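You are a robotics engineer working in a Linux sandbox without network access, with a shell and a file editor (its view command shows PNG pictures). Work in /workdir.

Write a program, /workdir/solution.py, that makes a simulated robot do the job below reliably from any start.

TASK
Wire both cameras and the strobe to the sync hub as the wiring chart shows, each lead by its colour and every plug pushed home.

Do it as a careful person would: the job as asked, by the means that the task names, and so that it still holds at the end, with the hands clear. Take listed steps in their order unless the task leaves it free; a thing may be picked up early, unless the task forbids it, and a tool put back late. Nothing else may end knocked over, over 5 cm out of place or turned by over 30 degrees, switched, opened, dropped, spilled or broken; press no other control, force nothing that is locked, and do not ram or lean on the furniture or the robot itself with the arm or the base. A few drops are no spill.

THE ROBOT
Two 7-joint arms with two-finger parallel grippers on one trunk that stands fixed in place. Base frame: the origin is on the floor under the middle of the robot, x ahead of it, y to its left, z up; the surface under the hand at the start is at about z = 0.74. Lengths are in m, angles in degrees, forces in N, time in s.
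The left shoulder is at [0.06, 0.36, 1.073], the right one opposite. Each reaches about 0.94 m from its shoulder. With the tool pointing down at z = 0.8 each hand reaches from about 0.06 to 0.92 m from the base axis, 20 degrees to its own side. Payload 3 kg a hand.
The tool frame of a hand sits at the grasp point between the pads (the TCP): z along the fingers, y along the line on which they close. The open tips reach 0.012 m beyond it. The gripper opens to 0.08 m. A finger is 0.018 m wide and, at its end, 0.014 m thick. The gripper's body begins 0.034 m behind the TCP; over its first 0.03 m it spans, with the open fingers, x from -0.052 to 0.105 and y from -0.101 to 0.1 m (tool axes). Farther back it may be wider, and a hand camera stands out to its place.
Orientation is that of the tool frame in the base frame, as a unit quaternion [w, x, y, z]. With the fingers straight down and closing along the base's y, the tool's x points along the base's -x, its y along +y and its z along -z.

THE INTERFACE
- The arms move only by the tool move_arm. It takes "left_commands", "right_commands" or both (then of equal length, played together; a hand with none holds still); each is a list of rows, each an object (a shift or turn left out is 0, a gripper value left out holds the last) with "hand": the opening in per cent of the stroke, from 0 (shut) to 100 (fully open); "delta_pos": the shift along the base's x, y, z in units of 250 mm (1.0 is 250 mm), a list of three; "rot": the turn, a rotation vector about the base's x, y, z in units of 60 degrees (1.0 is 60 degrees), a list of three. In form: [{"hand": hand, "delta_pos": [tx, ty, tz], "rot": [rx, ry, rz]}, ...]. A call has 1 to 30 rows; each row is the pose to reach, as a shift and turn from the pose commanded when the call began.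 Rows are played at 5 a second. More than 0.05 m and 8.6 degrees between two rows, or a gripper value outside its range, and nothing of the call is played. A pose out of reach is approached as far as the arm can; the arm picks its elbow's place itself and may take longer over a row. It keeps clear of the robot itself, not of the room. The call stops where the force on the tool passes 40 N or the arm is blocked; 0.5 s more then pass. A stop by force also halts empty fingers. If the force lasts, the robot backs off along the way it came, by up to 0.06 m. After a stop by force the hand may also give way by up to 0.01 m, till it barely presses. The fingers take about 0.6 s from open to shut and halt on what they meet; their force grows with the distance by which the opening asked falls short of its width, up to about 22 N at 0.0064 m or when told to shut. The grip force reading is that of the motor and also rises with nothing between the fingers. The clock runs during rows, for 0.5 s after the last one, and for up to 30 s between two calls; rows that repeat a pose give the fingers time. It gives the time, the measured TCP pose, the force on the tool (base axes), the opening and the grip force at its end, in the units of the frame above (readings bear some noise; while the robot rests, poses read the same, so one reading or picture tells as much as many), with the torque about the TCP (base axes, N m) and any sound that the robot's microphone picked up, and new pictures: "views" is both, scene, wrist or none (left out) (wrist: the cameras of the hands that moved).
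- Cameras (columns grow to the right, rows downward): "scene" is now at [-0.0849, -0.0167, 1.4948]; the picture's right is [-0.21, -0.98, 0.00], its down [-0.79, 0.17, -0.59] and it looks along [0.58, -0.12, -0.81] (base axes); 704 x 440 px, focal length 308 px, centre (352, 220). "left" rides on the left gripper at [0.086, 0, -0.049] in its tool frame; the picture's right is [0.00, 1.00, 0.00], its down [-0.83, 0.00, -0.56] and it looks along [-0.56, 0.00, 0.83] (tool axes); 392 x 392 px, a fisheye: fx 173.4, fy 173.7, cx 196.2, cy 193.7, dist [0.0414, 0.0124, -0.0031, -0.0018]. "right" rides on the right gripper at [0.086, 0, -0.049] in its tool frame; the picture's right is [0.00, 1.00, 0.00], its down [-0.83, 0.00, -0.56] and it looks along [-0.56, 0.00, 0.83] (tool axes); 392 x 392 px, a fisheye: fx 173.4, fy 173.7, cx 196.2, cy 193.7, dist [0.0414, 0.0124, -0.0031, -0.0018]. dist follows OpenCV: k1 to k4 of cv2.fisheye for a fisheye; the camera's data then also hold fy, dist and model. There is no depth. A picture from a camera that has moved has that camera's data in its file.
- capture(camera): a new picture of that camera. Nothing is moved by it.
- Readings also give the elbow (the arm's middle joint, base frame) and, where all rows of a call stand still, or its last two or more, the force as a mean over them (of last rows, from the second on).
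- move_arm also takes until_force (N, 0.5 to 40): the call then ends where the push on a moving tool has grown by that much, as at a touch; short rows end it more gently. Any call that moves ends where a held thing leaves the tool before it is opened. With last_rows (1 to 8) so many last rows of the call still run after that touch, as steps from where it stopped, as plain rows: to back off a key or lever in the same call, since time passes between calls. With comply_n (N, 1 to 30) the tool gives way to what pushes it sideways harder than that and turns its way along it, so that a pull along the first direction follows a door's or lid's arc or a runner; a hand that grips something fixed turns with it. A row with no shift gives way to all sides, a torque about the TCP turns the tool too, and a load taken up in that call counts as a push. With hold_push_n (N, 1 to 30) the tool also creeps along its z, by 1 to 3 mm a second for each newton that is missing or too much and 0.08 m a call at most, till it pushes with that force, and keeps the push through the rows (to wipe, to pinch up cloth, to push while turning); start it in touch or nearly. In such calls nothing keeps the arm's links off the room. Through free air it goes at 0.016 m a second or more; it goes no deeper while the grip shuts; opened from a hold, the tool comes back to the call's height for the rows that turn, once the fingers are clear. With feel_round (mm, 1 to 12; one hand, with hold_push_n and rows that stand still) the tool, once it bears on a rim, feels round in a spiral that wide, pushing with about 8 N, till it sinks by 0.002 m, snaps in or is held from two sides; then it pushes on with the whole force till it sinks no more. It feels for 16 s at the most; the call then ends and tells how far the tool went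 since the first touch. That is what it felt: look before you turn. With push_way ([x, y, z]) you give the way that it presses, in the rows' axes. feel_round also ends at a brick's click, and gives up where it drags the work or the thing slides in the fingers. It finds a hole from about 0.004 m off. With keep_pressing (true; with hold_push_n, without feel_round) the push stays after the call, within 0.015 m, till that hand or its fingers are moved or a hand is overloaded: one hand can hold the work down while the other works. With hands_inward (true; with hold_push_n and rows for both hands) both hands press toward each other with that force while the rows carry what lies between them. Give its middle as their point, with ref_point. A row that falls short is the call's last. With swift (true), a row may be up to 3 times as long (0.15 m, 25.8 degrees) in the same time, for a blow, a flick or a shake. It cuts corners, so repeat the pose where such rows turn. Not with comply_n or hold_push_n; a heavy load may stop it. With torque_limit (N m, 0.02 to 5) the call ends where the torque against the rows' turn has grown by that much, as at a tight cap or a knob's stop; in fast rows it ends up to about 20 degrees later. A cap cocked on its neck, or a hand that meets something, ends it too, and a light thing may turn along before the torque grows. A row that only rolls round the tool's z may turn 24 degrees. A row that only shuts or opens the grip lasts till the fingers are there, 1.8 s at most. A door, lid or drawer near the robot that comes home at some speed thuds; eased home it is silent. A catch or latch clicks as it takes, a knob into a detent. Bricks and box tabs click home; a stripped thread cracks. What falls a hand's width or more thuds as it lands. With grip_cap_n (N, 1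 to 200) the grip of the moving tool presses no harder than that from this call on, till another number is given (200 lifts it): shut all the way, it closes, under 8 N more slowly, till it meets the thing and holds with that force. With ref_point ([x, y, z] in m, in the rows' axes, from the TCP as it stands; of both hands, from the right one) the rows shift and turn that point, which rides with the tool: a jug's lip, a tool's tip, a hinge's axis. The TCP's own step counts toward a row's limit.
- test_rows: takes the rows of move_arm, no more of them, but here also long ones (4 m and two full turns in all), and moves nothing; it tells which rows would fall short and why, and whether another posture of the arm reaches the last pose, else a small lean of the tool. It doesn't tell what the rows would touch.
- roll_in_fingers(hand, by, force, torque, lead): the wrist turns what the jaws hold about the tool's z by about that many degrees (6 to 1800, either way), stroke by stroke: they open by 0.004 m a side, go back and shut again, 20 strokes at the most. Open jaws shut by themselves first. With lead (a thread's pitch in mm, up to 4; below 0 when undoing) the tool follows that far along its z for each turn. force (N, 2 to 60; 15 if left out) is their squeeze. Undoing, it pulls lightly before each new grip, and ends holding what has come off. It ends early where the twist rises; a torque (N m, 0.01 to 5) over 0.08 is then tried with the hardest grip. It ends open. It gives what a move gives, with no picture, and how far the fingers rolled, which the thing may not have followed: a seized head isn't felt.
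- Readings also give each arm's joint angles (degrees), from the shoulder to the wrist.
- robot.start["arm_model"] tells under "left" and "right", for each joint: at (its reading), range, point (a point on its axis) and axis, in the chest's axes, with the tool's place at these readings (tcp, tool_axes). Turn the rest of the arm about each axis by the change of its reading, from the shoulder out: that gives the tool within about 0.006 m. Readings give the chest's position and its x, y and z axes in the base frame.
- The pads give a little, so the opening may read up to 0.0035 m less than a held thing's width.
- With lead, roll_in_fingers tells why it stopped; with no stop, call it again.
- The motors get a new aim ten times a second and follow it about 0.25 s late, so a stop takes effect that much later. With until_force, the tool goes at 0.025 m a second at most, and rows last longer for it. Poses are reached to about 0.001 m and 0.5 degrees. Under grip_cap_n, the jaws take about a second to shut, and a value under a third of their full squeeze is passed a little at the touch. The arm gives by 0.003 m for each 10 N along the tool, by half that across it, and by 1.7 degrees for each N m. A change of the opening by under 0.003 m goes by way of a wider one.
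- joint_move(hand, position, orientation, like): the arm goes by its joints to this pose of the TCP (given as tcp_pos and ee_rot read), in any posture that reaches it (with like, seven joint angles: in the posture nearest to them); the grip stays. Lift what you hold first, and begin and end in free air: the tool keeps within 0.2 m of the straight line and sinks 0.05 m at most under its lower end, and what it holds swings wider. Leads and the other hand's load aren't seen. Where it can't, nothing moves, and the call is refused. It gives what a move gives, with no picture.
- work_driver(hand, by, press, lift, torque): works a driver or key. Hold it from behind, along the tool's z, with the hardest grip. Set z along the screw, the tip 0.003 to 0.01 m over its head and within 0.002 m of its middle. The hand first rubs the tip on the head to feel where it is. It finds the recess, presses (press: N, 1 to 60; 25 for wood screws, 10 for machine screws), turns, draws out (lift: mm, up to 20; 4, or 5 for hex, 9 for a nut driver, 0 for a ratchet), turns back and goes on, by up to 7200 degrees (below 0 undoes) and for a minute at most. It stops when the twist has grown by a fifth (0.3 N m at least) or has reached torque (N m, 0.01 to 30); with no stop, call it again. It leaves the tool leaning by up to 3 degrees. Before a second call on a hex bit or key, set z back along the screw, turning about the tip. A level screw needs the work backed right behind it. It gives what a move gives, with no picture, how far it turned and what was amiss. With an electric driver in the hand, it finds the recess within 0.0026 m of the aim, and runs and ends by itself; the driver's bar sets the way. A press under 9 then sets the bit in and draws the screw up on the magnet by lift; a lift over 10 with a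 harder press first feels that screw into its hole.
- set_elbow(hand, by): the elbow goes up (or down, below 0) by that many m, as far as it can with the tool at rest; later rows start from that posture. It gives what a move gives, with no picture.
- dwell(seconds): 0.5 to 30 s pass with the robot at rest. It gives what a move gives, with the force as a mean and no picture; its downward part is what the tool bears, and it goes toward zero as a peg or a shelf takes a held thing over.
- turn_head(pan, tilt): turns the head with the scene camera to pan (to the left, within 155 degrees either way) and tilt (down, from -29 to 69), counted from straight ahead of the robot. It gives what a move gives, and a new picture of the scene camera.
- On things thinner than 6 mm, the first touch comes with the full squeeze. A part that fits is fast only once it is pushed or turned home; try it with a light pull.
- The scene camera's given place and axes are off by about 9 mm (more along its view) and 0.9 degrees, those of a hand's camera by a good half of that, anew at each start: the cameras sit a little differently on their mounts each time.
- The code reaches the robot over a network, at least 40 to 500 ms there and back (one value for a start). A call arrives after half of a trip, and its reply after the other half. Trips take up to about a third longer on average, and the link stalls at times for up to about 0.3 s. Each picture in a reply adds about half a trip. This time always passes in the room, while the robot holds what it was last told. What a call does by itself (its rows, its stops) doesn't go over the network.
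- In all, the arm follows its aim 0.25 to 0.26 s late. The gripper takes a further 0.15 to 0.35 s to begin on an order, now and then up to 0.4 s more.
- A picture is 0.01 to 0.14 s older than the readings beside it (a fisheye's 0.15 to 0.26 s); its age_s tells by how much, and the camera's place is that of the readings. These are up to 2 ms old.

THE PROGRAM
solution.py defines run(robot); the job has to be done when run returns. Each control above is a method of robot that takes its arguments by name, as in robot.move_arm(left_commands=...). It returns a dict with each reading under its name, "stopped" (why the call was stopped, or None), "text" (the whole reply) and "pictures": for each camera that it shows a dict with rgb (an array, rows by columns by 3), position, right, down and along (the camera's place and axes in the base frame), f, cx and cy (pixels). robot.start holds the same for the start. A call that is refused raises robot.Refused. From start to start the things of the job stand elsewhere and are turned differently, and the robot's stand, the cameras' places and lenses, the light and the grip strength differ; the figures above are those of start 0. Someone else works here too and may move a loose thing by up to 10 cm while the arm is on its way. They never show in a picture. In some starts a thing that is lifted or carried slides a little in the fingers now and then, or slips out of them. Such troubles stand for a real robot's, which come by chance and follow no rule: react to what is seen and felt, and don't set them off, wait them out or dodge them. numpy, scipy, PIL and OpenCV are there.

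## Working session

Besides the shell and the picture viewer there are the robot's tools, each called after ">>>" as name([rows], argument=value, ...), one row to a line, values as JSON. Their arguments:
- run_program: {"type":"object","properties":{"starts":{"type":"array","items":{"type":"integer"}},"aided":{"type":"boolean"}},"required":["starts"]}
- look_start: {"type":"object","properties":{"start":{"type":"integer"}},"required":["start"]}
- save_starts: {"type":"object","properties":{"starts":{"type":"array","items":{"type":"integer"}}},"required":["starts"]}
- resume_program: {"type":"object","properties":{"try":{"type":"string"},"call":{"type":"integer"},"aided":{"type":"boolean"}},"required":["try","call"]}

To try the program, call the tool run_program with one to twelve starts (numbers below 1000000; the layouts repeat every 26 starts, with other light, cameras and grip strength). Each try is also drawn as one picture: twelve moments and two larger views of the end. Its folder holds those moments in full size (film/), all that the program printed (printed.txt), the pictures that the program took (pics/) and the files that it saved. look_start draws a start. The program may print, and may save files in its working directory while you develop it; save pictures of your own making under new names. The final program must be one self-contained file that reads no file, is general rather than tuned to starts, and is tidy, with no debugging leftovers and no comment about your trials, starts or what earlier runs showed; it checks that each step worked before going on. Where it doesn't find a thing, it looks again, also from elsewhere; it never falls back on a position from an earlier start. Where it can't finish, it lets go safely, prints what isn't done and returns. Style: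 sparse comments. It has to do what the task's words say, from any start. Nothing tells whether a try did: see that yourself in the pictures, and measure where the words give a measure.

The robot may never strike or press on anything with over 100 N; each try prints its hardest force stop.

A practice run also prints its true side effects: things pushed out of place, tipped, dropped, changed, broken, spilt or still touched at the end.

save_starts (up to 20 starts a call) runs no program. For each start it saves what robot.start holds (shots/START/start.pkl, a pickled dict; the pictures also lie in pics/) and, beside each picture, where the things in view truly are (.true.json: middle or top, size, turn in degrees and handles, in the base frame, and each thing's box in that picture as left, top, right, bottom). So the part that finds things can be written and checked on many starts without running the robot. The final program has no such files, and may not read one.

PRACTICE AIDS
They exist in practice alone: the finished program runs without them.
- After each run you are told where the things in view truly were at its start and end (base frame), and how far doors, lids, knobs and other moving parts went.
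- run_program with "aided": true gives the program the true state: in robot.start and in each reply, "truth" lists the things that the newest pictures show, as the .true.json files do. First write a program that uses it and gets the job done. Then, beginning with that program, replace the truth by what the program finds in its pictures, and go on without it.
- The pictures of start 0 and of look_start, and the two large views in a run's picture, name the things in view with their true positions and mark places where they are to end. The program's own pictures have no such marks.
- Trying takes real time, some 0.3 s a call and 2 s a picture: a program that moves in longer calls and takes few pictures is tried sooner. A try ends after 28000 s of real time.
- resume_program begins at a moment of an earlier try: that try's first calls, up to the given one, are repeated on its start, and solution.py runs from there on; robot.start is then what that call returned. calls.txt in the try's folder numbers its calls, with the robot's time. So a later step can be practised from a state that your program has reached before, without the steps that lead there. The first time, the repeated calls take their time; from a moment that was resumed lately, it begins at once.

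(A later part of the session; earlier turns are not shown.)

```bash
cd /workdir && cat src/a_base.py src/b_rig.py
```

```text
"""Wire two cameras and a strobe to the sync hub.

All planning is done in the rig frame: origin on the bench below the hub's LAMP socket,
x into the devices' common face, y to the left, z up. A plug's heading is the direction
of its tip about z, so 0 degrees points into a socket.
"""
from collections import namedtuple
from contextlib import suppress
from functools import lru_cache
from itertools import product

import cv2
import numpy as np
from scipy import ndimage, sparse
from scipy.optimize import least_squares, minimize
from scipy.spatial import KDTree
from scipy.spatial.distance import cdist
from scipy.spatial.transform import Rotation

SIDES = {"left": 1, "right": -1}
X, Y, Z = np.eye(3)

STEP_LIMIT = 70
STROKE = 0.08
FINGER_PLAY = 0.007
RELEASE = 0.045
SHOULDER = (0.06, 0.36)
LOOKOUTS = {"left": 0.13, "right": -0.23}

BENCH_HEIGHT = 0.74
BENCH_EDGE = -0.297
SOCKET_HEIGHT = 0.04
DEVICE_HEIGHT = 0.085
DEVICE_DEPTH = 0.062
DEVICES = [(0.172, 0.258), (-0.116, 0.116), (-0.224, -0.166), (-0.358, -0.272)]

# The y of the two sockets that a lead joins, the left one first.
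LINKS = {"data A": (0.237, 0.09), "sync A": (0.193, 0.045), "lamp": (0.0, -0.195),
         "data B": (-0.045, -0.293), "sync B": (-0.09, -0.337)}

# A lead's hue (degrees) and saturation; its plug's width, height, opening when gripped and metal tip; its length.
Lead = namedtuple("Lead", "hue saturation width height grip tip length")
LEADS = {
    "red": Lead(1, 0.65, 0.016, 0.014, 0.0153, 0.012, 0.3),
    "blue": Lead(221, 0.7, 0.016, 0.014, 0.0153, 0.012, 0.355),
    "yellow": Lead(48, 0.68, 0.012, 0.012, 0.0107, 0.013, 0.29),
    "green": Lead(127, 0.48, 0.012, 0.012, 0.0107, 0.013, 0.36),
    "white": Lead(None, 0, 0.013, 0.013, 0.0116, 0.009, 0.33),
}
PLUG_BODY = 0.029
PLUG_RELIEF = 0.01
CABLE = 0.004
LOOP_DEPTH = 0.145

# Lettering on the faces: word, y, z, width, height (mm).
WORDS = [
    ("CAMERA", 221.4, 75.9, 60.2, 10.0), ("DATA", 236.8, 60.1, 27.7, 7.9), ("SYNC", 193.0, 60.2, 28.6, 7.9),
    ("SYNC", 17.3, 76.0, 38.0, 10.1), ("HUB", -21.1, 76.0, 28.5, 10.0), ("DATA", 94.4, 60.3, 25.3, 7.2),
    ("SYNC", 49.6, 60.3, 25.4, 7.0), ("LAMP", -0.6, 60.3, 30.1, 8.0), ("DATA", -40.5, 60.3, 25.3, 7.2),
    ("SYNC", -85.3, 60.3, 25.4, 7.0), ("STROBE", -195.1, 76.2, 48.8, 8.3), ("POWER", -194.9, 60.3, 34.7, 6.9),
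    ("CAMERA", -308.4, 75.9, 60.0, 10.0), ("DATA", -293.1, 60.1, 27.7, 7.9), ("SYNC", -336.9, 60.2, 28.6, 7.9),
]


class Trouble(Exception):
    """A step did not work out."""


class Unfeasible(Trouble):
    """No arm can carry a step out; nothing has been touched."""


def turn(axis, degrees):
    return Rotation.from_rotvec(np.radians(degrees) * np.asarray(axis, float)).as_matrix()


def wrap(degrees):
    return (degrees + 180) % 360 - 180


def bearing(vector):
    return np.degrees(np.arctan2(vector[1], vector[0]))


def direction(heading):
    return np.array([np.cos(np.radians(heading)), np.sin(np.radians(heading)), 0.0])


def grid(xs, ys, z=0.0):
    return np.dstack([*np.meshgrid(xs, ys, indexing="ij"), np.full((len(xs), len(ys)), z)])


def ramp(value, low, high):
    return np.clip((value - low) / (high - low), 0, 1)


def blur(image, sigma):
    return cv2.GaussianBlur(image.astype(np.float32), (0, 0), sigma)


class Frame:
    """The rig's place in the robot's base frame."""

    def __init__(self, x=0.0, y=0.0, z=0.0, yaw=0.0):
        self.values = np.array([x, y, z, yaw])
        self.origin = self.values[:3]
        self.axes = turn(Z, yaw)

    def point(self, base_point):
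        return (np.asarray(base_point) - self.origin) @ self.axes


class View:
    """A picture with its camera in a given frame; mount is the camera's shift (m) and turn (degrees)."""

    def __init__(self, picture, frame, mount=np.zeros(6)):
        self.picture = picture
        axes = np.column_stack([picture["right"], picture["down"], picture["along"]])
        axes = frame.axes.T @ Rotation.from_matrix(axes).as_matrix()
        self.position = frame.point(picture["position"]) + axes @ mount[:3]
        self.axes = axes @ Rotation.from_rotvec(np.radians(mount[3:])).as_matrix()

    def project(self, points):
        p = self.picture
        local = (np.asarray(points) - self.position) @ self.axes
        if "dist" in p:
            radius = np.hypot(local[..., 0], local[..., 1]) + 1e-12
            angle = np.arctan2(radius, local[..., 2])
            bent = np.minimum(angle, 1.3) ** 2
            scale = angle * np.polyval([*p["dist"][::-1], 1], bent) / radius
        else:
            scale = 1 / np.maximum(local[..., 2], 1e-6)
        return local[..., :2] * scale[..., None] * [p["f"], p.get("fy", p["f"])] + [p["cx"], p["cy"]]

    def sees(self, points):
        """Whether points lie in a hand camera's field, short of the fingers."""
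        sight = (points - self.position) @ self.axes
        return (sight[..., 2] > 0.48 * np.linalg.norm(sight, axis=-1)) & (sight[..., 1] < 0.29 * sight[..., 2])

    def sample(self, points, image=None):
        """The picture, or an image of its size, at a grid of points."""
        image = self.picture["rgb"] if image is None else image
        pixels = self.project(points).astype(np.float32)
        return cv2.remap(image.astype(np.float32), pixels[..., 0], pixels[..., 1], cv2.INTER_LINEAR)


# Finding the rig

def face_grid(y, z, half_width, half_height, step):
    """Points on the devices' face, as the robot sees them, centred on (y, z)."""
    columns, rows = round(half_width / step), round(half_height / step)
    across, down = np.meshgrid(np.arange(-columns, columns + 1), np.arange(-rows, rows + 1))
    return np.dstack([0 * across, y - across * step, z - down * step])


def draw_word(word, grid):
    text, y, z, width, height = word
    canvas = np.zeros((200, 800), np.uint8)
    cv2.putText(canvas, text, (50, 140), cv2.FONT_HERSHEY_SIMPLEX, 4, 255, 14, cv2.LINE_AA)
    left, top, w, h = cv2.boundingRect(canvas)
    columns = left + (w - 1) / 2 + (y - 1000 * grid[..., 1]) / width * w
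    rows = top + (h - 1) / 2 + (z - 1000 * grid[..., 2]) / height * h
    return cv2.remap(blur(canvas, 7), columns.astype(np.float32), rows.astype(np.float32), cv2.INTER_LINEAR)


def locate_rig(picture):
    """Search a wide view for the two teal cameras and the dark strobe. Gives the best frame and its match."""
    rgb = picture["rgb"].astype(np.float32) + 12
    level = np.log(rgb)
    view = View(picture, Frame(z=BENCH_HEIGHT))
    bench = np.dstack([*np.meshgrid(np.linspace(0.4, 0.65, 30), np.linspace(-0.3, 0.3, 60)), np.zeros((60, 30))])
    level -= np.median(view.sample(bench, level), axis=(0, 1))
    red, green, blue = level.transpose(2, 0, 1)
    teal = np.clip((np.minimum(green, blue) - red - 0.5 * np.abs(green - blue)) / 0.2, 0, 1)
    dark = np.clip(-level.mean(axis=2) / 0.7, 0, 1)
    maps = blur(np.dstack([teal, dark]), 1)

    def outline(low, high, out):
        """Points just inside (out < 0) or outside a box's outline as seen from the front and above."""
        ys = np.linspace(low + 0.012, high - 0.012, 5)
        ends = [[0, y, z] for y in (low - out, high + out) for z in (0.012, 0.03)] if out < 0 else []
        ends += [[0, y, 0.004] for y in (low - out, high + out)] if out > 0 else []
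        return ends + [[0, y, -out] for y in ys] + [[DEVICE_DEPTH + out, y, DEVICE_HEIGHT] for y in ys[[0, -1]]]

    parts = [(DEVICES[0], 0, 1), (DEVICES[3], 0, 1), (DEVICES[2], 1, 0.5)]
    probes = [(np.array(outline(*box, out)), channel, weight * -np.sign(out))
              for box, channel, weight in parts for out in (-0.008, 0.01)]

    def search(xs, ys, yaws):
        origins = np.stack([*np.meshgrid(xs, ys), np.zeros((len(ys), len(xs)))], -1).reshape(-1, 1, 3)
        scores = np.array([sum(weight * view.sample(origins + points @ turn(Z, yaw).T, maps)[..., channel].mean(axis=1)
                               for points, channel, weight in probes) for yaw in yaws])
        best_yaw, best_origin = np.unravel_index(scores.argmax(), scores.shape)
        return *origins[best_origin, 0, :2], yaws[best_yaw], scores.max() / 2.5

    x, y, yaw, _ = search(np.arange(0.38, 0.88, 0.008), np.arange(-0.4, 0.45, 0.008), np.arange(-15, 16, 2.5))
    near = np.linspace(-1, 1, 13)
    x, y, yaw, match = search(x + 0.012 * near, y + 0.012 * near, yaw + 3 * near)
    return Frame(x, y, BENCH_HEIGHT, yaw), match


def find_word(view, word, margin):
    """The pixel at which a word's middle shows, or None."""
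    _, y, z, width, height = word
    middle = np.array([0, y, z]) / 1000
    sight = middle - view.position
    if sight[0] <= 0 or sight @ sight / sight[0] > 0.36:
        return None
    step, half_width, half_height = 0.0005, width / 2000 + 0.001, height / 2000 + 0.0025
    pattern = draw_word(word, face_grid(*middle[1:], half_width, half_height, step))
    seen = view.sample(face_grid(*middle[1:], half_width + margin, half_height + margin, step)).mean(axis=2)
    match = cv2.matchTemplate(seen, pattern, cv2.TM_CCOEFF_NORMED)
    row, column = np.unravel_index(match.argmax(), match.shape)
    if match.max() < 0.7 or row in (0, match.shape[0] - 1) or column in (0, match.shape[1] - 1):
        return None

    def peak(line, at):
        a, b, c = line[at - 1:at + 2]
        return (at - (len(line) - 1) / 2 + (a - c) / (2 * (a + c - 2 * b) - 1e-9)) * step

    return view.project(middle - [0, peak(match[row], column), peak(match[:, column], row)])


def calibrate(pictures, frame):
    """Fit the rig's frame and both hand cameras' mounts to the lettering in (side, picture) pairs."""
    def unpack(values):
        return Frame(*values[:4]), {"left": values[4:10], "right": values[10:]}

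    def misses(values):
        frame, mounts = unpack(values)
        pixels = [(View(picture, frame, mounts[side]).project(places) - seen).ravel()
                  for side, picture, places, seen in found]
        return np.concatenate([*pixels, (values - start) / spread * 0.2])

    def read_words(frame, mounts, margin, pictures):
        found = []
        for side, picture in pictures:
            view = View(picture, frame, mounts[side])
            hits = [(word, find_word(view, word, margin)) for word in WORDS]
            hits = [([0, word[1] / 1000, word[2] / 1000], pixel) for word, pixel in hits if pixel is not None]
            if hits:
                found.append((side, picture, *map(np.array, zip(*hits))))
        return found

    def count(found, sides=SIDES):
        return sum(len(places) for side, _, places, _ in found if side in sides)

    guesses = [np.concatenate([frame.values + [shift, 0, 0, 0], np.zeros(12)]) for shift in (0, -0.012, 0.012)]
    start = values = max(guesses, key=lambda guess: count(read_words(*unpack(guess), 0.022, pictures[::3])))
    spread = np.array([0.05, 0.05, 0.0003, 5] + 2 * [0.005, 0.005, 0.005, 0.6, 0.6, 0.6])
    for margin, slack in ((0.022, 1.5), (0.008, 0.5), (0.002, 0.25)):
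        found = read_words(*unpack(values), margin, pictures)
        fit = least_squares(misses, values, x_scale=spread, loss="cauchy", f_scale=slack)
        values = fit.x
    if min(count(found, [side]) for side in SIDES) < 12 or np.median(np.abs(fit.fun)) > 0.5:
        raise Trouble("the devices' lettering is not seen well enough")
    return unpack(values)
```

```bash
cd /workdir && cat src/c_leads.py src/d_arms.py
```

```text
# Seeing the leads

class Plug(namedtuple("Plug", "colour point heading pitch score", defaults=(0.0, 1.0))):
    """point is the middle of the plug's body; pitch is positive with the tip up."""

    @property
    def axes(self):
        return turn(Z, self.heading) @ turn(Y, -self.pitch)


def support(points):
    """The height of the bench or device under points."""
    x, y = points[..., 0], points[..., 1]
    in_row = (x > -0.002) & (x < DEVICE_DEPTH)
    return DEVICE_HEIGHT * in_row * sum((y > start - 0.003) & (y < end + 0.003) for start, end in DEVICES)


def colour_shares(rgb, grey):
    """How much of each lead's colour the pixels hold, given the picture's neutral colour; white is left at 0."""
    level = rgb / grey
    chroma = level / (level.mean(axis=-1, keepdims=True) + 0.02)
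    u, v = chroma @ [2, -1, -1] / 6 ** 0.5, chroma @ [0, 1, -1] / 2 ** 0.5
    hue, saturation = np.degrees(np.arctan2(v, u)), np.hypot(u, v)
    lit = ramp(level.mean(axis=-1), 0.15, 0.3)
    shares = [0 * lit if lead.hue is None else
              ramp(saturation / lead.saturation, 0.15, 0.85) * ramp(np.abs(wrap(hue - lead.hue)), 20, 10) * lit
              for lead in LEADS.values()]
    return np.stack(shares, axis=-1), saturation


class Sighting:
    """A hand camera's view with the share of each lead's colour in its pixels."""

    def __init__(self, view, tapes=()):
        self.view = view
        rgb = blur(view.picture["rgb"], 0.5)
        bench = grid(np.arange(BENCH_EDGE + 0.01, -0.02, 0.005), np.arange(-0.42, 0.32, 0.005))
        near = view.sees(bench) & (np.linalg.norm(bench - view.position, axis=2) < 0.35)
        if near.sum() < 50:
            raise Trouble("the bench is not in view")
        grey = np.median(view.sample(bench)[near], axis=0)
        self.shares, saturation = colour_shares(rgb, grey)
        self.light = light = (rgb / grey).mean(axis=2)
        around = cv2.medianBlur(np.uint8(np.clip(100 * np.where(light < 0.4, 0.8, light), 0, 255)), 51) / 100
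        self.shares[..., list(LEADS).index("white")] = ramp(light / around, 1.08, 1.38) * ramp(saturation, 0.2, 0.1)
        taped = np.zeros(light.shape, np.uint8)
        for y in tapes:
            along = np.linspace(BENCH_EDGE, 0.2, 50)
            border = [[x, y - 0.0085, 0] for x in along] + [[x, y + 0.0085, 0] for x in along[::-1]]
            cv2.fillPoly(taped, [np.int32(8 * view.project(border))], 1, shift=3)
        self.taped = taped > 0

    def evidence(self, colour):
        """Above 0 where a plug of this colour shows, about 0 where it could be hidden, else below."""
        own = self.shares[..., list(LEADS).index(colour)]
        evidence = own - 0.5 + 0.4 * np.minimum(self.shares.sum(axis=2) - own, 1)
        return np.where(self.taped & (colour == "yellow"), 0, evidence)


@lru_cache(maxsize=None)
def plug_patterns(colour):
    """For every 10 degrees, 2 mm filters for a thick patch with a cable behind it and nothing ahead."""
    half = 500 * LEADS[colour].width
    zones = [(1.0, -14, 14, 2.5, half), (-0.5, -14, 14, half + 3, half + 8), (-0.4, 17, 29, 0, half),
             (-0.4, -34, -19, 5.5, 10), (0.35, -34, -16, 0, 2.5)]
    offsets = grid(*2 * [np.arange(-36.75, 37, 0.5)])
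    patterns = []
    for heading in range(0, 360, 10):
        along, across = offsets @ direction(heading), np.abs(offsets @ direction(heading + 90))
        masks = [(weight, (along > a) & (along < b) & (across > c) & (across < d)) for weight, a, b, c, d in zones]
        fine = sum(weight * mask / mask.sum() for weight, mask in masks)
        patterns.append(np.float32(fine.reshape(37, 4, 37, 4).sum(axis=(1, 3))))
    return patterns


class Map:
    """The leads' colours on a level millimetre grid, each point from the nearest sighting."""

    def __init__(self, sightings, low=(-0.34, -0.5), high=(0.03, 0.39), height=0.006):
        self.low, self.height = np.array(low[:2]), height
        self.points = grid(np.arange(low[0], high[0], 0.001), np.arange(low[1], high[1], 0.001), height)
        x, y, _ = self.points.transpose(2, 0, 1)
        shares, taped, nearest = np.zeros(x.shape + (len(LEADS),), np.float32), 0 * x, np.inf + x
        for sighting in sightings:
            view = sighting.view
            distance = np.where(view.sees(self.points), np.linalg.norm(self.points - view.position, axis=2), np.inf)
            better, nearest = distance < nearest, np.minimum(distance, nearest)
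            for index in range(len(LEADS)):
                shares[better, index] = view.sample(self.points, sighting.shares[..., index])[better]
            taped[better] = view.sample(self.points, sighting.taped)[better]
        shares[(support(self.points) > 0) != (height > DEVICE_HEIGHT)] = 0
        self.layers = dict(zip(LEADS, shares.transpose(2, 0, 1).copy()))
        self.layers["white"][x < BENCH_EDGE + 0.006] = 0
        if taped.any():
            beside = ndimage.distance_transform_edt(taped > 0, return_distances=False, return_indices=True)
            self.layers["yellow"] = self.layers["yellow"][tuple(beside)]

    def add_tips(self, plugs):
        """Draw the plugs' metal tips, which have no colour, on a layer of their own."""
        self.layers["tips"] = np.zeros(self.points.shape[:2], np.float32)
        for plug in plugs:
            lead = LEADS[plug.colour]
            ends = plug.point + np.outer([PLUG_BODY / 2 + 0.003, PLUG_BODY / 2 + lead.tip], direction(plug.heading))
            start, end = np.int32((ends[:, :2] - self.low) / 0.001)[:, ::-1].tolist()
            cv2.line(self.layers["tips"], start, end, 1, round(700 * lead.width))

    def read(self, points, colours):
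        """The share of any of these layers at points."""
        cells = np.moveaxis((np.asarray(points)[..., :2] - self.low) / 0.001, -1, 0)
        shares = [ndimage.map_coordinates(self.layers[colour], cells, order=1) for colour in colours]
        return np.minimum(sum(shares, 0 * cells[0]), 1)

    def tapes(self):
        """The y of yellow lines that cross the whole bench."""
        on_bench = (self.points[:, 0, 0] > BENCH_EDGE + 0.03) & (self.points[:, 0, 0] < 0)
        labels, count = ndimage.label(np.percentile(self.layers["yellow"][on_bench], 25, axis=0) > 0.5)
        return [self.points[0, labels == label, 1].mean() for label in range(1, count + 1)]

    def plugs(self, colour, least=0.75):
        """The plugs of a colour, the likeliest first."""
        layer, points = blur(self.layers[colour], 0.6)[::2, ::2], self.points[::2, ::2]
        scores = [cv2.filter2D(layer, -1, pattern, borderType=cv2.BORDER_CONSTANT) for pattern in plug_patterns(colour)]
        best, which = np.max(scores, axis=0), np.argmax(scores, axis=0)
        plugs = []
        while best.max() > least:
            cell = np.unravel_index(best.argmax(), best.shape)
            plugs.append(Plug(colour, points[cell], wrap(10.0 * which[cell]), score=best[cell]))
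            best[np.linalg.norm(points - points[cell], axis=2) < 0.035] = 0
        return plugs

    def trace(self, colour, ends):
        """A cable's course in 2 mm steps, from the first of its known ends (none, one or two) to the other end."""
        points, own = self.points[::2, ::2].reshape(-1, 3), blur(self.layers[colour], 1)[::2, ::2]
        shows = np.flatnonzero(own > 0.35)
        if len(shows) < 30:
            return np.zeros((0, 3))
        covered = np.minimum(blur(sum(self.layers[other] for other in LEADS), 2)[::2, ::2], 0.5)
        toll = 1 / (0.02 + own + 0.3 * covered).ravel()
        first, second, length = grid_edges(own.shape)
        graph = sparse.csr_array((length * (toll[first] + toll[second]) / 2, (first, second)), shape=2 * [own.size])

        def spread(source):
            tolls, previous = sparse.csgraph.dijkstra(graph, directed=False, indices=source, return_predecessors=True)
            return shows[np.argmax(tolls[shows] * (tolls[shows] < 600))], previous

        cells = [shows[np.linalg.norm(points[shows, :2] - end[:2], axis=1).argmin()] for end in ends]
        cells = cells or [spread(own.argmax())[0]]
        farthest, previous = spread(cells[0])
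        course = [cells[1] if len(cells) > 1 else farthest]
        while course[-1] != cells[0]:
            course.append(previous[course[-1]])
        return ndimage.gaussian_filter1d(points[course[::-1]], 2, axis=0, mode="nearest")

    def lies_under(self, courses, colour, other):
        """Whether a cable is the one that is lost to sight where it meets another."""
        if min(len(courses[colour]), len(courses[other])) < 10:
            return False
        gaps = cdist(courses[colour], courses[other])
        shares = [self.read(courses[name], [name]) for name in (colour, other)]
        shares = [share / (np.median(share) + 0.01) for share in shares]
        meetings, count = ndimage.label(gaps < 0.006)
        for rows, columns in ndimage.find_objects(meetings, count):
            if shares[0][rows].min() < min(shares[1][columns].min() - 0.1, 0.45):
                return True
        return False


@lru_cache(maxsize=None)
def grid_edges(shape):
    """The pairs of neighbouring cells in a grid and their distances."""
    cells = np.arange(np.prod(shape)).reshape(shape)
    pairs = [(cells[:, :-1], cells[:, 1:], 1), (cells[:-1], cells[1:], 1),
             (cells[:-1, :-1], cells[1:, 1:], 2 ** 0.5), (cells[:-1, 1:], cells[1:, :-1], 2 ** 0.5)]
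    edges = [(a.ravel(), b.ravel(), np.full(a.size, length)) for a, b, length in pairs]
    return [np.concatenate(column) for column in zip(*edges)]


def plug_outline(plug):
    """Corners of the plug's body and of its strain relief."""
    lead = LEADS[plug.colour]
    circle = np.array([direction(angle)[:2] for angle in range(0, 360, 30)])
    section = circle if lead.width == lead.height else np.array(list(product((-1, 1), repeat=2)))
    parts = [(section * [lead.width, lead.height] / 2, PLUG_BODY / 2), (circle * 0.0035, -PLUG_BODY / 2 - PLUG_RELIEF)]
    return [plug.point + np.array([[x, *corner] for x in (-PLUG_BODY / 2, end) for corner in ring]) @ plug.axes.T
            for ring, end in parts]


def fit_plug(guess, sightings):
    """Fit a plug's outline to several sightings. Its score is how well the outline is filled."""
    zoom, size = 3, 45
    crops = []
    for sighting in sightings:
        middle = sighting.view.project(guess.point)
        crop = cv2.getRectSubPix(np.float32(sighting.evidence(guess.colour)), (2 * size + 1, 2 * size + 1), tuple(middle))
        crops.append((sighting.view, middle - size - 0.5, cv2.resize(crop, None, fx=zoom, fy=zoom)))

    def posed(change):
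        return guess._replace(point=guess.point + change[:3] / 1000, heading=guess.heading + 2 * change[3],
                              pitch=guess.pitch + 2 * change[4])

    def filling(plug):
        parts, means = plug_outline(plug), []
        for view, corner, crop in crops:
            mask = np.zeros(crop.shape, np.uint8)
            for part in parts:
                hull = cv2.convexHull(np.int32(16 * (zoom * (view.project(part) - corner) - 0.5)))
                cv2.fillConvexPoly(mask, hull, 255, shift=4)
            means.append(cv2.mean(crop, mask)[0] * cv2.countNonZero(mask))
        return sum(means)

    def cost(change):
        plug = posed(change)
        gap = 1000 * (plug_outline(plug)[0][:, 2].min() - floor)
        return -filling(plug) / area + 0.01 * min(gap, 0) ** 2 + 0.001 * min(abs(gap), 3) + 0.0003 * abs(plug.pitch)

    area = sum(zoom ** 2 * cv2.contourArea(cv2.convexHull(np.float32(view.project(part))))
               for view, _, _ in crops for part in plug_outline(guess))
    floor, change = support(guess.point) * (guess.point[2] > DEVICE_HEIGHT), np.zeros(5)
    for stride in (3, 1.5):
        simplex = change + np.vstack([np.zeros(5), stride * np.eye(5)])
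        change = minimize(cost, change, method="Nelder-Mead",
                          options={"initial_simplex": simplex, "xatol": 0.1, "fatol": 0.001}).x
    return posed(change)._replace(score=0.5 + filling(posed(change)) / area)


def sight_plug(expected, sightings, radius=0.05):
    """Find a plug again in close views from two sides and measure its pose."""
    crossing, target, headings = np.zeros((3, 3)), np.zeros(3), []
    for sighting in sightings:
        reach = radius + 0.04
        nearby = Map([sighting], expected.point - reach, expected.point + reach, expected.point[2])
        found = [plug for plug in nearby.plugs(expected.colour, 0.6)
                 if np.linalg.norm(plug.point - expected.point) < radius]
        if not found:
            raise Trouble(f"the {expected.colour} plug is not where it seemed to be")
        ray = found[0].point - sighting.view.position
        across = np.eye(3) - np.outer(ray, ray) / (ray @ ray)
        crossing, target = crossing + across, target + across @ found[0].point
        headings.append((found[0].score, found[0].heading))
    point = np.linalg.solve(crossing, target)
    point[2] = max(point[2], LEADS[expected.colour].height / 2)
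    plug = fit_plug(Plug(expected.colour, point, max(headings)[1]), sightings)
    if plug.score < 0.65:
        raise Trouble(f"the {expected.colour} plug is not clearly seen")
    return plug


def socket_plug(colour, y):
    return Plug(colour, np.array([-PLUG_BODY / 2, y, SOCKET_HEIGHT]), 0.0)


def nearest_sighting(point, sightings):
    return min(sightings, key=lambda sighting: np.linalg.norm(sighting.view.position - point))


def shows_in_socket(colour, y, sightings):
    """Whether a plug of this colour is seen in the socket at y."""
    def strip(image, offset):
        points = grid(np.linspace(-0.026, -0.006, 8), y + offset + np.linspace(-0.003, 0.003, 3), SOCKET_HEIGHT + 0.003)
        return sighting.view.sample(points, image).mean()

    sighting = nearest_sighting(socket_plug(colour, y).point, sightings)
    if colour == "white":
        return strip(sighting.light, 0) > 1.5 * max(strip(sighting.light, offset) for offset in (-0.016, 0.016))
    return strip(sighting.shares[..., list(LEADS).index(colour)], 0) > 0.25


def lines_up(point, other, sightings):
    """Whether two points show at about the same place."""
    view = nearest_sighting(point, sightings).view
    return np.linalg.norm(view.project(point) - view.project(other)) < 12


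def read_chart(picture, frame):
    """Each lead's sockets. The chart behind the devices draws them in their order, camera A on the left."""
    view = View(picture, frame)
    grey = np.median(view.sample(grid(np.linspace(-0.28, -0.02, 30), np.linspace(-0.4, 0.3, 60))), axis=(0, 1))
    board = face_grid(0, 0.13, 0.42, 0.11, 0.001) + 0.22 * X
    rgb = view.sample(board)
    paper = ndimage.grey_closing((rgb / grey).mean(axis=2), size=21) > 1.15
    level = rgb / grey
    shares, _ = colour_shares(level ** 2 / (level.mean(axis=2, keepdims=True) + 1e-6), 1)
    places = {}
    for index, colour in enumerate(LEADS):
        ink = paper & (shares[..., index] > 0.3)
        places[colour] = np.median(board[ink][:, 1]) if ink.sum() > 100 else None
    sockets = {"white": LINKS["lamp"]}
    for kind, pair in (("data", ["red", "blue"]), ("sync", ["yellow", "green"])):
        if any(places[colour] is None for colour in pair):
            raise Trouble("the wiring chart cannot be read")
        right, left = sorted(pair, key=places.get)
        sockets.update({left: LINKS[f"{kind} A"], right: LINKS[f"{kind} B"]})
    return sockets


# Moving the arms

Pose = namedtuple("Pose", "point axes")


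def hand_pose(point, yaw, tilt=0.0):
    """Fingers down and leaning toward yaw by tilt, the hand's camera on the side away from yaw."""
    return Pose(np.array(point, float), turn(Z, yaw) @ turn(Y, -tilt) @ np.diag([-1.0, 1.0, -1.0]))


def shifted(pose, by):
    return Pose(pose.point + by, pose.axes)


def turn_between(start, end):
    return Rotation.from_matrix(end @ start.T).as_rotvec()


def interpolate(start, poses, step, angle):
    """Poses from start through the given ones, at most step (m) and angle (degrees) apart."""
    path = []
    for end in poses:
        shift, spin = end.point - start.point, turn_between(start.axes, end.axes)
        count = int(max(np.linalg.norm(shift) / step, np.degrees(np.linalg.norm(spin)) / angle)) + 1
        for share in np.arange(1, count + 1) / count:
            path.append(Pose(start.point + share * shift, Rotation.from_rotvec(share * spin).as_matrix() @ start.axes))
        start = end
    return path


class Linkage:
    """One arm's kinematics in the base frame."""

    def __init__(self, start, side):
        model = start["arm_model"][side]
        chest, origin = np.array(start["chest axes"]).T, np.array(start["chest position"])
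        self.zero = np.array(model["at"])
        self.low, self.high = np.array(model["range"]).T
        self.points = np.array(model["point"]) @ chest.T + origin
        self.axes = np.array(model["axis"]) @ chest.T
        self.axes /= np.linalg.norm(self.axes, axis=1, keepdims=True)
        self.tool = Pose(chest @ model["tcp"] + origin, chest @ np.array(model["tool_axes"]).T)

    def forward(self, joints):
        """The tool's pose, the Jacobian and a point on each joint."""
        turns = Rotation.from_rotvec(self.axes * np.radians(joints - self.zero)[:, None]).as_matrix()
        spin, shift, points, axes = np.eye(3), np.zeros(3), np.zeros((7, 3)), np.zeros((7, 3))
        for i in range(7):
            points[i], axes[i] = spin @ self.points[i] + shift, spin @ self.axes[i]
            spin = spin @ turns[i]
            shift = points[i] - spin @ self.points[i]
        tool = Pose(spin @ self.tool.point + shift, spin @ self.tool.axes)
        return tool, np.hstack([np.cross(axes, tool.point - points), axes]).T, points

    def solve(self, pose, joints, rounds=40, free=np.ones(7)):
        """Joint angles for a pose by the shortest steps of the free joints, or None."""
        for _ in range(rounds):
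            tool, jacobian, _ = self.forward(joints)
            error = np.concatenate([pose.point - tool.point, turn_between(tool.axes, pose.axes)])
            if np.linalg.norm(error) < 0.002:
                return joints
            jacobian = jacobian * free
            change = np.degrees(jacobian.T @ np.linalg.solve(jacobian @ jacobian.T + 1e-5 * np.eye(6), error))
            joints = joints + change * min(1, 20 / np.abs(change).max())
        return None

    def margin(self, joints):
        return min((joints - self.low).min(), (self.high - joints).min())

    def posture(self, pose, swivel=0.0):
        """An elbow-up posture for a pose with the third joint at swivel, or None."""
        reach = pose.point - self.points[0]
        swing = bearing(reach) * np.sign(self.axes[0, 2])
        joints = np.array([swing - 0.8 * swivel, 25, swivel, 120, 0, 35, 0])
        tool = self.forward(joints)[0]
        joints[6] += np.degrees(turn_between(tool.axes, pose.axes) @ self.forward(joints)[1][3:, 6])
        joints = self.solve(pose, joints, free=np.array([1, 1, 0, 1, 1, 1, 1]))
        if joints is not None:
            middle = (self.low[6] + self.high[6]) / 2
            joints[6] = middle + wrap(joints[6] - middle)
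        return joints

    def strain(self, joints, poses):
        """How awkward it is to go through poses from a posture; inf where it cannot be done."""
        strain = 0
        for pose in interpolate(poses[0], poses, 0.025, 6):
            after = self.solve(pose, joints, rounds=5)
            if after is None or self.margin(after) < 3 or after[3] < 38:
                return np.inf
            strain += np.sum(((after - joints) / 25) ** 2) + ramp(self.margin(after), 20, 3) + ramp(after[3], 55, 38)
            joints = after
        return strain


class Arm:
    """One arm with its hand and camera, commanded in the rig's frame."""

    def __init__(self, robot, side):
        self.robot, self.side, self.sign = robot, side, SIDES[side]
        self.linkage = Linkage(robot.start, side)
        self.reading = robot.start
        self.frame = Frame(z=BENCH_HEIGHT)
        self.mount = np.zeros(6)
        self.grip = min(self.opening, STROKE)

    @property
    def pose(self):
        w, *vector = self.reading[self.side + "_ee_rot"]
        axes = Rotation.from_quat([*vector, w]).as_matrix()
        return Pose(self.frame.point(self.reading[self.side + "_tcp_pos"]), self.frame.axes.T @ axes)

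    @property
    def opening(self):
        return self.reading[self.side + "_opening"]

    @property
    def force(self):
        return np.array(self.reading[self.side + "_force"]) @ self.frame.axes

    @property
    def joints(self):
        return np.array(self.reading[self.side + "_joint angles"])

    @property
    def heard_snap(self):
        return any(line.startswith("heard") and "snap" in line for line in self.reading["text"].splitlines())

    def in_base(self, pose):
        return Pose(self.frame.origin + self.frame.axes @ pose.point, self.frame.axes @ pose.axes)

    def rows(self, path):
        start = self.in_base(self.pose)
        return [{"hand": 100 * self.grip / STROKE,
                 "delta_pos": ((pose.point - start.point) / 0.25).tolist(),
                 "rot": (np.degrees(turn_between(start.axes, pose.axes)) / 60).tolist()}
                for pose in map(self.in_base, path)]

    def play(self, path, **options):
        try:
            self.reading = self.robot.move_arm(**{self.side + "_commands": self.rows(path)}, **options)
        except self.robot.Refused as refusal:
            raise Trouble(f"the {self.side} arm cannot move so: {refusal}") from None
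        return self.reading["stopped"]

    def move(self, *poses, grip=None, step=0.04, hold=0, **options):
        """Go through poses. With until_force, tells whether the hand met something on the way."""
        self.grip = self.grip if grip is None else grip
        path = interpolate(self.pose, poses or [self.pose], step, 8)
        path += path[-1:] * hold
        for first in range(0, len(path), 30):
            stopped = self.play(path[first:first + 30], **options)
            if stopped and "until_force" in options:
                return True
            if stopped and poses:
                raise Trouble(f"the {self.side} arm was stopped: {stopped}")
        if poses and np.linalg.norm(self.pose.point - path[-1].point) > 0.008:
            raise Trouble(f"the {self.side} arm fell short")
        return False

    def press(self, rows, **options):
        """Push toward the devices. Tells whether a plug was heard to snap in."""
        self.play([self.pose] * rows, hold_push_n=15, push_way=self.frame.axes[:, 0].tolist(), **options)
        return self.heard_snap

    def jump(self, pose, joints=None):
        """Go to a pose in free air by the joints."""
        goal = self.in_base(pose)
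        joints = self.linkage.posture(goal) if joints is None else joints
        if joints is None:
            raise Unfeasible(f"a pose is beyond the {self.side} arm's reach")
        *vector, w = Rotation.from_matrix(goal.axes).as_quat().tolist()
        try:
            self.reading = self.robot.joint_move(
                hand=self.side, position=goal.point.tolist(), orientation=[w, *vector],
                like=np.clip(joints, self.linkage.low, self.linkage.high).tolist())
        except self.robot.Refused as refusal:
            raise Unfeasible(f"the {self.side} arm cannot get there: {refusal}") from None
        if self.reading["stopped"]:
            raise Trouble(f"the {self.side} arm was stopped: {self.reading['stopped']}")

    def plan(self, poses):
        """The least awkward posture at the first pose for going through all of them, and its strain."""
        poses = [self.in_base(pose) for pose in poses]
        choices = [(np.inf, None)]
        if min(self.sign * pose.point[1] for pose in poses) > -0.28:
            for swivel in (0, 25, -25, 50):
                joints = self.linkage.posture(poses[0], swivel)
                if joints is not None:
                    choices.append((self.linkage.strain(joints, poses) + abs(swivel) / 25, joints))
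        return min(choices, key=lambda choice: choice[0])

    def look(self):
        return View(self.robot.capture(camera=self.side)["pictures"][self.side], self.frame, self.mount)

    def park(self):
        point = self.frame.point([0.36, 0.54 * self.sign, BENCH_HEIGHT + 0.33])
        if np.linalg.norm(self.pose.point - point) > 0.02:
            self.jump(hand_pose(point, 0))
```

```bash
cd /workdir && cat src/e_hand.py src/f_layout.py
```

```text
# Room for the hand

@lru_cache(maxsize=None)
def hand_outline(opening):
    """Points on the hand's bar, on its rear block and camera, and on its fingers, in tool axes."""
    bar = [[side * (0.016 + 0.25 * (back - 0.034) * (1 - abs(y) / 0.1)), y, -back]
           for side, y, back in product((-1, 1), np.linspace(-0.101, 0.101, 17), (0.034, 0.05, 0.065, 0.08))]
    block = list(product((-0.052, -0.035), (-0.019, 0, 0.019), (-0.048, -0.065, -0.08)))
    camera = list(product(np.linspace(0.03, 0.105, 6), (-0.022, 0.022), (-0.034, -0.06, -0.08)))
    fingers = [[x, side * (opening / 2 + y), z] for x, side, (y, z)
               in product((-0.009, 0.009), (-1, 1), ((0, 0.012), (0.014, 0.012), (0.025, -0.02)))]
    return np.array(bar), np.array(block + camera), np.array(fingers)


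def clearance(pose, opening, filled):
    """The hand's distance from the devices, the plugs in the filled sockets and the things beside the rig."""
    def gap(points, boxes):
        near, far, right, left, top = np.array(boxes).T
        x, y, z = points.T[..., None]
        return np.maximum.reduce([near - x, x - far, right - y, y - left, z - top]).min()

    bar, fittings, fingers = (pose.point + points @ pose.axes.T for points in hand_outline(round(opening, 3)))
    boxes = [(0, DEVICE_DEPTH, low, high, DEVICE_HEIGHT) for low, high in DEVICES]
    boxes += [(-PLUG_BODY - PLUG_RELIEF, 0, y - 0.008, y + 0.008, SOCKET_HEIGHT) for y in filled]
    boxes += [(-1, 1, 0.39, 1, 0.04), (-1, 1, -1, -0.5, 0.02), (0.135, 1, -1, 1, 0.3)]
    row = (0, DEVICE_DEPTH, DEVICES[-1][0] - 0.005, DEVICES[0][1] + 0.005, DEVICE_HEIGHT)
    return min(gap(bar, [*boxes, row]), gap(fittings, boxes), gap(fingers, boxes), fittings[:, 2].min() - 0.014)


def finger_reach(tilt):
    """How far the fingertips' lowest edge lies below the TCP."""
    return 0.012 * np.cos(np.radians(tilt)) + 0.009 * abs(np.sin(np.radians(tilt)))


def patch(pose, along, across):
    """Points under the fingertips' middle, spread along the tool's x and y."""
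    offsets = grid(along, across, 0.012).reshape(-1, 3)
    return pose.point + offsets @ pose.axes.T


def finger_prints(pose, opening, play=0.0):
    """Points that the fingertips cover at an opening, and on their way there from play wider."""
    across = opening / 2 + np.linspace(0.001, 0.015 + play / 2, 8)
    return patch(pose, np.linspace(-0.01, 0.01, 6), np.concatenate([across, -across]))


class Grasp(namedtuple("Grasp", "flipped lean offset")):
    """How a hand sits on a plug.

    The hand's camera is over the tip if flipped, else over the cable. The fingers lean toward
    the tip by lean, and offset leads from the plug's middle to the TCP in the plug's axes.
    """

    def pose(self, plug):
        tilt = self.lean + plug.pitch
        return hand_pose(plug.point + plug.axes @ self.offset, plug.heading + 180 * self.flipped,
                         -tilt if self.flipped else tilt)


def grasps(plug, filled, along=-0.004):
    """The ways in which the hand can take a plug where it lies."""
    lead, found = LEADS[plug.colour], []
    for flipped in (False, True):
        for lean in (6, 13, 2):
            above = finger_reach(lean + plug.pitch) + 0.002 - lead.height / 2
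            grasp = Grasp(flipped, lean, np.array([along, 0, above]))
            if clearance(grasp.pose(plug), lead.width + FINGER_PLAY, filled) > 0.003:
                found.append(grasp)
                break
    return found


def close_views(pose):
    """Two hand poses whose camera looks down at a pose's TCP from either side."""
    yaw = bearing(-pose.axes[:, 0])
    middle = pose.point + 0.075 * direction(yaw)
    middle[2] = max(pose.point[2] + 0.07, 0.105)
    poses = [hand_pose(middle + side * direction(yaw + 90), yaw) for side in (-0.035, 0.035)]
    excess = max(0, max(pose.point[0] for pose in poses) - 0.02)
    return [shifted(pose, -excess * X) for pose in poses]


def tip_pose(point, yaw, tilt):
    """The hand with its fingertips' middle over a point and their lowest edge on the bench."""
    pose = hand_pose(point * [1, 1, 0], yaw, tilt)
    return shifted(pose, -0.012 * pose.axes[:, 2] * [1, 1, 0] + finger_reach(tilt) * Z)


def pinch_pose(point, yaw, filled):
    """The pose, opening and skew that get a cable along yaw between the fingertips most squarely, or None."""
    for skew, tilt in sorted(product(range(-60, 61, 10), (0, 14)), key=lambda slant: abs(slant[0]) + slant[1]):
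        opening = (0.011 + 0.018 * abs(np.sin(np.radians(skew)))) / np.cos(np.radians(skew)) + 0.003
        pose = tip_pose(point, yaw + skew, tilt)
        if clearance(pose, opening, filled) > 0.004:
            return pose, opening, skew
    return None


def centre_on_cable(pose, colour, sighting):
    """A pinching pose moved sideways onto the cable, as a view from above it shows that."""
    offsets = np.arange(-0.02, 0.0201, 0.001)
    nearby = Map([sighting], pose.point - 0.05, pose.point + 0.05, CABLE / 2)
    shares = ndimage.gaussian_filter1d(nearby.read(patch(pose, [0.0], offsets), [colour]), 2)
    if shares.max() < 0.25:
        raise Trouble(f"the {colour} cable is not where it seemed to be")
    return shifted(pose, offsets[np.argmax(shares - 5 * np.abs(offsets))] * pose.axes[:, 1])


def at_height(pose, z):
    return Pose(np.array([*pose.point[:2], z]), pose.axes)


def hover(pose):
    """A pose above the open bench from which to go to another."""
    return hand_pose([min(pose.point[0] + 0.06, -0.11), pose.point[1], 0.16], bearing(-pose.axes[:, 0]))


# The leads' layout

SPAN = np.arange(-0.5, 0.39, 0.005)


def obstacles(colour):
    return [layer for layer in (*LEADS, "tips") if layer != colour]


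def arc_lengths(course):
    return np.concatenate([[0], np.linalg.norm(np.diff(course, axis=0), axis=1).cumsum()])


def nearest_index(course, point):
    return np.linalg.norm(course - point, axis=1).argmin()


def intrusion(points, keep_out):
    """How deep points lie in a zone before the devices, given as its depth along SPAN."""
    depth = np.interp(points[..., 1], SPAN, keep_out)
    return np.clip(depth + points[..., 0], 0, depth)


def overhang(x):
    """A cost that grows toward the bench's front edge and beyond."""
    return 150 * np.maximum(BENCH_EDGE + 0.04 - x, 0)


def distances(points, others):
    """From each point to the nearest of the others, seen from above."""
    others = np.vstack([np.reshape(others, (-1, 3)), [9, 9, 9]])
    return KDTree(others[:, :2]).query(points[..., :2])[0]


def dragged(course, index, shifts):
    """A loose cable's course after each shift of one of its points: the near parts follow, the far ones trail."""
    arc = arc_lengths(course)
    lag = 2.5 * (arc - arc[index]) ** 2 / (np.linalg.norm(shifts, axis=1, keepdims=True) + 1e-6)
    links = np.diff(course + np.maximum(1 - lag, 0)[..., None] * shifts[:, None], axis=1)
    links *= (np.diff(arc) / (np.linalg.norm(links, axis=2) + 1e-9))[..., None]
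    moved = np.pad(links.cumsum(axis=1), ((0, 0), (1, 0), (0, 0)))
    return moved + (course[index] + shifts - moved[:, index])[:, None]


class Layout:
    """Which sockets are filled, where the other plugs lie and how the cables run."""

    def __init__(self, sockets, frame, sightings):
        self.sockets, self.frame = sockets, frame
        self.bench = Map(sightings, height=CABLE / 2)
        self.filled = set()
        self.loose = {colour: [] for colour in LEADS}
        self.courses = {}

    def find_plugs(self, sightings, maps, visited):
        """Add the plugs that show on the maps or in the sockets visited so far. Tells whether all are found."""
        for colour, known in self.loose.items():
            self.filled |= {y for y in self.sockets[colour] if y in visited and shows_in_socket(colour, y, sightings)}
            for layers in maps:
                if len(known) < len(self.vacant(colour)):
                    places = [plug.point for plug in known + self.seated(colour)]
                    known += [plug for plug in layers.plugs(colour)
                              if not any(lines_up(plug.point, place, sightings) for place in places)]
            del known[len(self.vacant(colour)):]
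        return len(self.filled) + len(self.loose_plugs()) == 2 * len(LEADS)

    def trace_cables(self):
        self.bench.add_tips(self.loose_plugs())
        self.courses = {colour: self.bench.trace(colour, self.ends(colour)) for colour in LEADS}

    def vacant(self, colour):
        return [y for y in self.sockets[colour] if y not in self.filled]

    def seated(self, colour):
        return [socket_plug(colour, y) for y in self.sockets[colour] if y in self.filled]

    def loose_plugs(self, but=None):
        return [plug for colour, plugs in self.loose.items() if colour != but for plug in plugs]

    def other_cables(self, colour):
        return np.vstack([course for other, course in self.courses.items() if other != colour])

    def untouched(self):
        return [colour for colour in LEADS if not self.seated(colour)]

    def anchors(self, colour):
        return [plug.point - 0.025 * X for plug in self.seated(colour)]

    def ends(self, colour):
        return self.anchors(colour) + [plug.point for plug in self.loose[colour]]

    def other_end(self, plug):
        """Where the cable ends that starts at this plug, as far as known."""
        ends = [end for end in self.ends(plug.colour) if np.linalg.norm(end - plug.point) > 0.03]
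        return ends[0] if ends else plug.point - LEADS[plug.colour].length * direction(plug.heading)

    def socket_for(self, plug):
        """The lead's left end goes to its left socket, so that the cable makes a plain loop."""
        vacant = self.vacant(plug.colour)
        return max(vacant) if plug.point[1] > self.other_end(plug)[1] else min(vacant)

    def side(self, plug):
        """1 for a plug that goes to its lead's left socket, else -1."""
        return 1 if self.socket_for(plug) == max(self.sockets[plug.colour]) else -1

    def burden(self, colour):
        """How many loose leads lie across this one."""
        return sum(self.bench.lies_under(self.courses, colour, other) for other in self.untouched() if other != colour)

    def crowding(self, plug):
        """How much of other leads lies on a plug or where the fingers go."""
        across = np.arange(-0.026, 0.0261, 0.002)
        points = plug.point + grid(np.arange(-0.016, 0.0091, 0.002), across) @ plug.axes.T
        cover = np.average(self.bench.read(points, obstacles(plug.colour)).mean(axis=0), weights=0.04 - np.abs(across))
        fingers = plug.point + grid([-0.012, -0.004, 0.004], [-0.022, -0.012, 0.012, 0.022]) @ plug.axes.T
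        neighbours = [other.point + along * direction(other.heading)
                      for other in self.loose_plugs(but=plug.colour) for along in (-0.012, 0, 0.012, 0.022)]
        return cover + 0.2 * ramp(distances(fingers, neighbours).min(), 0.012, 0.008)

    def keep_out(self, coming=None):
        """The zone that the finished loops take up, with that of a lead to come.

        A loose lead in it would get hooked round the loop on the way to its own sockets.
        """
        depth = np.zeros_like(SPAN)
        for colour, course in self.courses.items():
            if len(course) and not self.vacant(colour):
                beside = np.abs(SPAN[:, None] - course[:, 1]) < 0.015
                depth = np.maximum(depth, (beside * (0.008 - course[:, 0])).max(axis=1))
        if coming:
            left, right = self.sockets[coming]
            across = (SPAN - (left + right) / 2) / ((left - right) / 2 + 0.025)
            depth = np.maximum(depth, LOOP_DEPTH * np.sqrt(np.maximum(1 - np.abs(across) ** 3, 0)))
        return depth

    def intruding_part(self, colour, keep_out):
        """The middle of the stretch of a cable that lies in a zone, or None."""
        course = self.courses[colour]
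        depths = intrusion(course, keep_out)
        if depths.max(initial=0) < 0.006:
            return None
        stretches, _ = ndimage.label(depths > 0)
        weights = depths * (stretches == stretches[depths.argmax()])
        return course[round(np.average(np.arange(len(course)), weights=weights))]

    def cramped(self, points):
        """Above 0 where a hand would be too close under its own shoulder and the other cannot reach."""
        x, y, _ = np.moveaxis(self.frame.origin + points @ self.frame.axes.T, -1, 0)
        return ramp(np.hypot(x - SHOULDER[0], np.minimum(np.abs(y) - SHOULDER[1], 0)), 0.35, 0.3) * ramp(np.abs(y), 0.19, 0.25)

    def place_cost(self, colour, points):
        """How poor a place each point is for a plug that is still to be taken."""
        x, y = points[..., 0], points[..., 1]
        cost = ramp(distances(points, self.other_cables(colour)), 0.035, 0.01)
        cost += ramp(distances(points, [plug.point for plug in self.loose_plugs(but=colour)]), 0.05, 0.03)
        cost += 5 * ramp(x, -0.125, 0.0) + 4 * ramp(x, -0.25, -0.29) + 4 * ramp(np.abs(y + 0.05), 0.37, 0.43)
        for anchor in self.anchors(colour):
            cost += 5 * ramp(np.linalg.norm(points - anchor, axis=-1) - LEADS[colour].length, -0.05, -0.01)
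        return cost + 4 * self.cramped(points)

    def free_place(self, plug, y):
        """The plug at a good place on the open bench near y."""
        places = grid(np.arange(-0.25, -0.134, 0.005), y + np.arange(-0.06, 0.061, 0.015)).reshape(-1, 3)
        cost = self.place_cost(plug.colour, places) + 10 * np.abs(places[:, 1] - y) + 3 * np.abs(places[:, 0] + 0.16)
        cost += 30 * intrusion(places, self.keep_out())
        return plug._replace(point=places[cost.argmin()] + LEADS[plug.colour].height / 2 * Z, pitch=0.0)

    def aftermath(self, plug):
        """The drawbacks of taking this plug first: its lead is dragged or, worse, shoved, maybe out of reach."""
        course = self.courses[plug.colour]
        if self.seated(plug.colour) or len(course) < 20:
            return 0
        socket = socket_plug(plug.colour, self.socket_for(plug)).point
        span = np.linalg.norm(self.other_end(plug) - socket) / LEADS[plug.colour].length
        index = nearest_index(course, plug.point)
        moved = dragged(course, index, np.array([socket - 0.025 * X - course[index]]) * [1, 1, 0])[0]
        return max(span - 1, 0) + 6 * max(0.9 - span, 0) + 4 * self.cramped(moved[0 if 2 * index > len(course) else -1])

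    def holds(self, colour):
        """Places on a cable's bare, resting part, as (index in its course, the cable's bearing there)."""
        course = self.courses[colour]
        if len(course) < 20:
            return []
        bare = (distances(course, self.ends(colour)) > 0.036) & (distances(course, self.anchors(colour)) > 0.11)
        bare &= self.bench.read(course, [colour]) > 0.3
        return [(i, bearing(course[i + 4] - course[i - 4])) for i in range(4, len(course) - 4) if bare[i]]

    def best_move(self, spot, index, keep_out, targets=None):
        """The cost and shift of the tidiest move of a lead, held at one point, that shifts a spot and clears a zone."""
        colour, course = spot.colour, self.courses[spot.colour]
        arc, held, anchors = arc_lengths(course), course[index], self.anchors(colour)
        if targets is None:
            targets = grid(np.arange(-0.23, -0.095, 0.01), held[1] + np.arange(-0.12, 0.121, 0.02), held[2])
        targets = np.reshape(targets, (-1, 3))
        shifts = targets - held
        moved = dragged(course, index, shifts)
        focus = nearest_index(course, spot.point)
        cost = 3 * ramp(np.linalg.norm(moved[:, focus] - course[focus], axis=1), 0.04, 0)
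        cost += 4 * np.linalg.norm(shifts, axis=1) + 3 * self.cramped(targets)
        cost += self.place_cost(colour, moved[:, [-1] if anchors else [0, -1]]).sum(axis=1)
        for end, far_end in ((0, -1), (-1, 0)):
            length = abs(arc[end] - arc[index])
            shove = np.linalg.norm(course[end] - held) - np.linalg.norm(course[end] - targets, axis=1)
            cost += (15 if anchors and end == 0 else 50) * np.maximum(shove, 0) * ramp(length, 0.06, 0.2)
            # Once let go, a short end swings into line with the long one.
            line = targets - moved[:, far_end]
            swing = (length + 0.025) * ramp(length, 0.16, 0.12) * line[:, 0] / (np.linalg.norm(line, axis=1) + 1e-9)
            cost += overhang(targets[:, 0] + swing)
        for anchor in anchors:
            cost += 50 * ramp(np.linalg.norm(targets - anchor, axis=1) / arc[index], 0.9, 1.2)
        cost += self.mess(colour, moved[:, index * len(anchors)::4], keep_out)
        return cost.min(), shifts[cost.argmin()]

    def mess(self, colour, courses, keep_out):
        """How badly a cable would lie on each of several courses."""
        depths = intrusion(courses, ndimage.maximum_filter1d(keep_out + 0.025 * (keep_out > 0), 7))
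        cables = self.other_cables(colour)
        cost = 50 * depths.max(axis=1) + 60 * depths.mean(axis=1) + overhang(courses[..., 0].min(axis=1))
        cost += 2 * ramp(distances(courses, cables), 0.015, 0.005).mean(axis=1)
        cost += 3 * ramp(distances(courses, cables[overhang(cables[:, 0]) > 0]).min(axis=1), 0.05, 0.02)
        for plug in self.loose_plugs(but=colour):
            cost += ramp(np.linalg.norm((courses - plug.point)[..., :2], axis=2).min(axis=1), 0.03, 0.012)
        return cost
```

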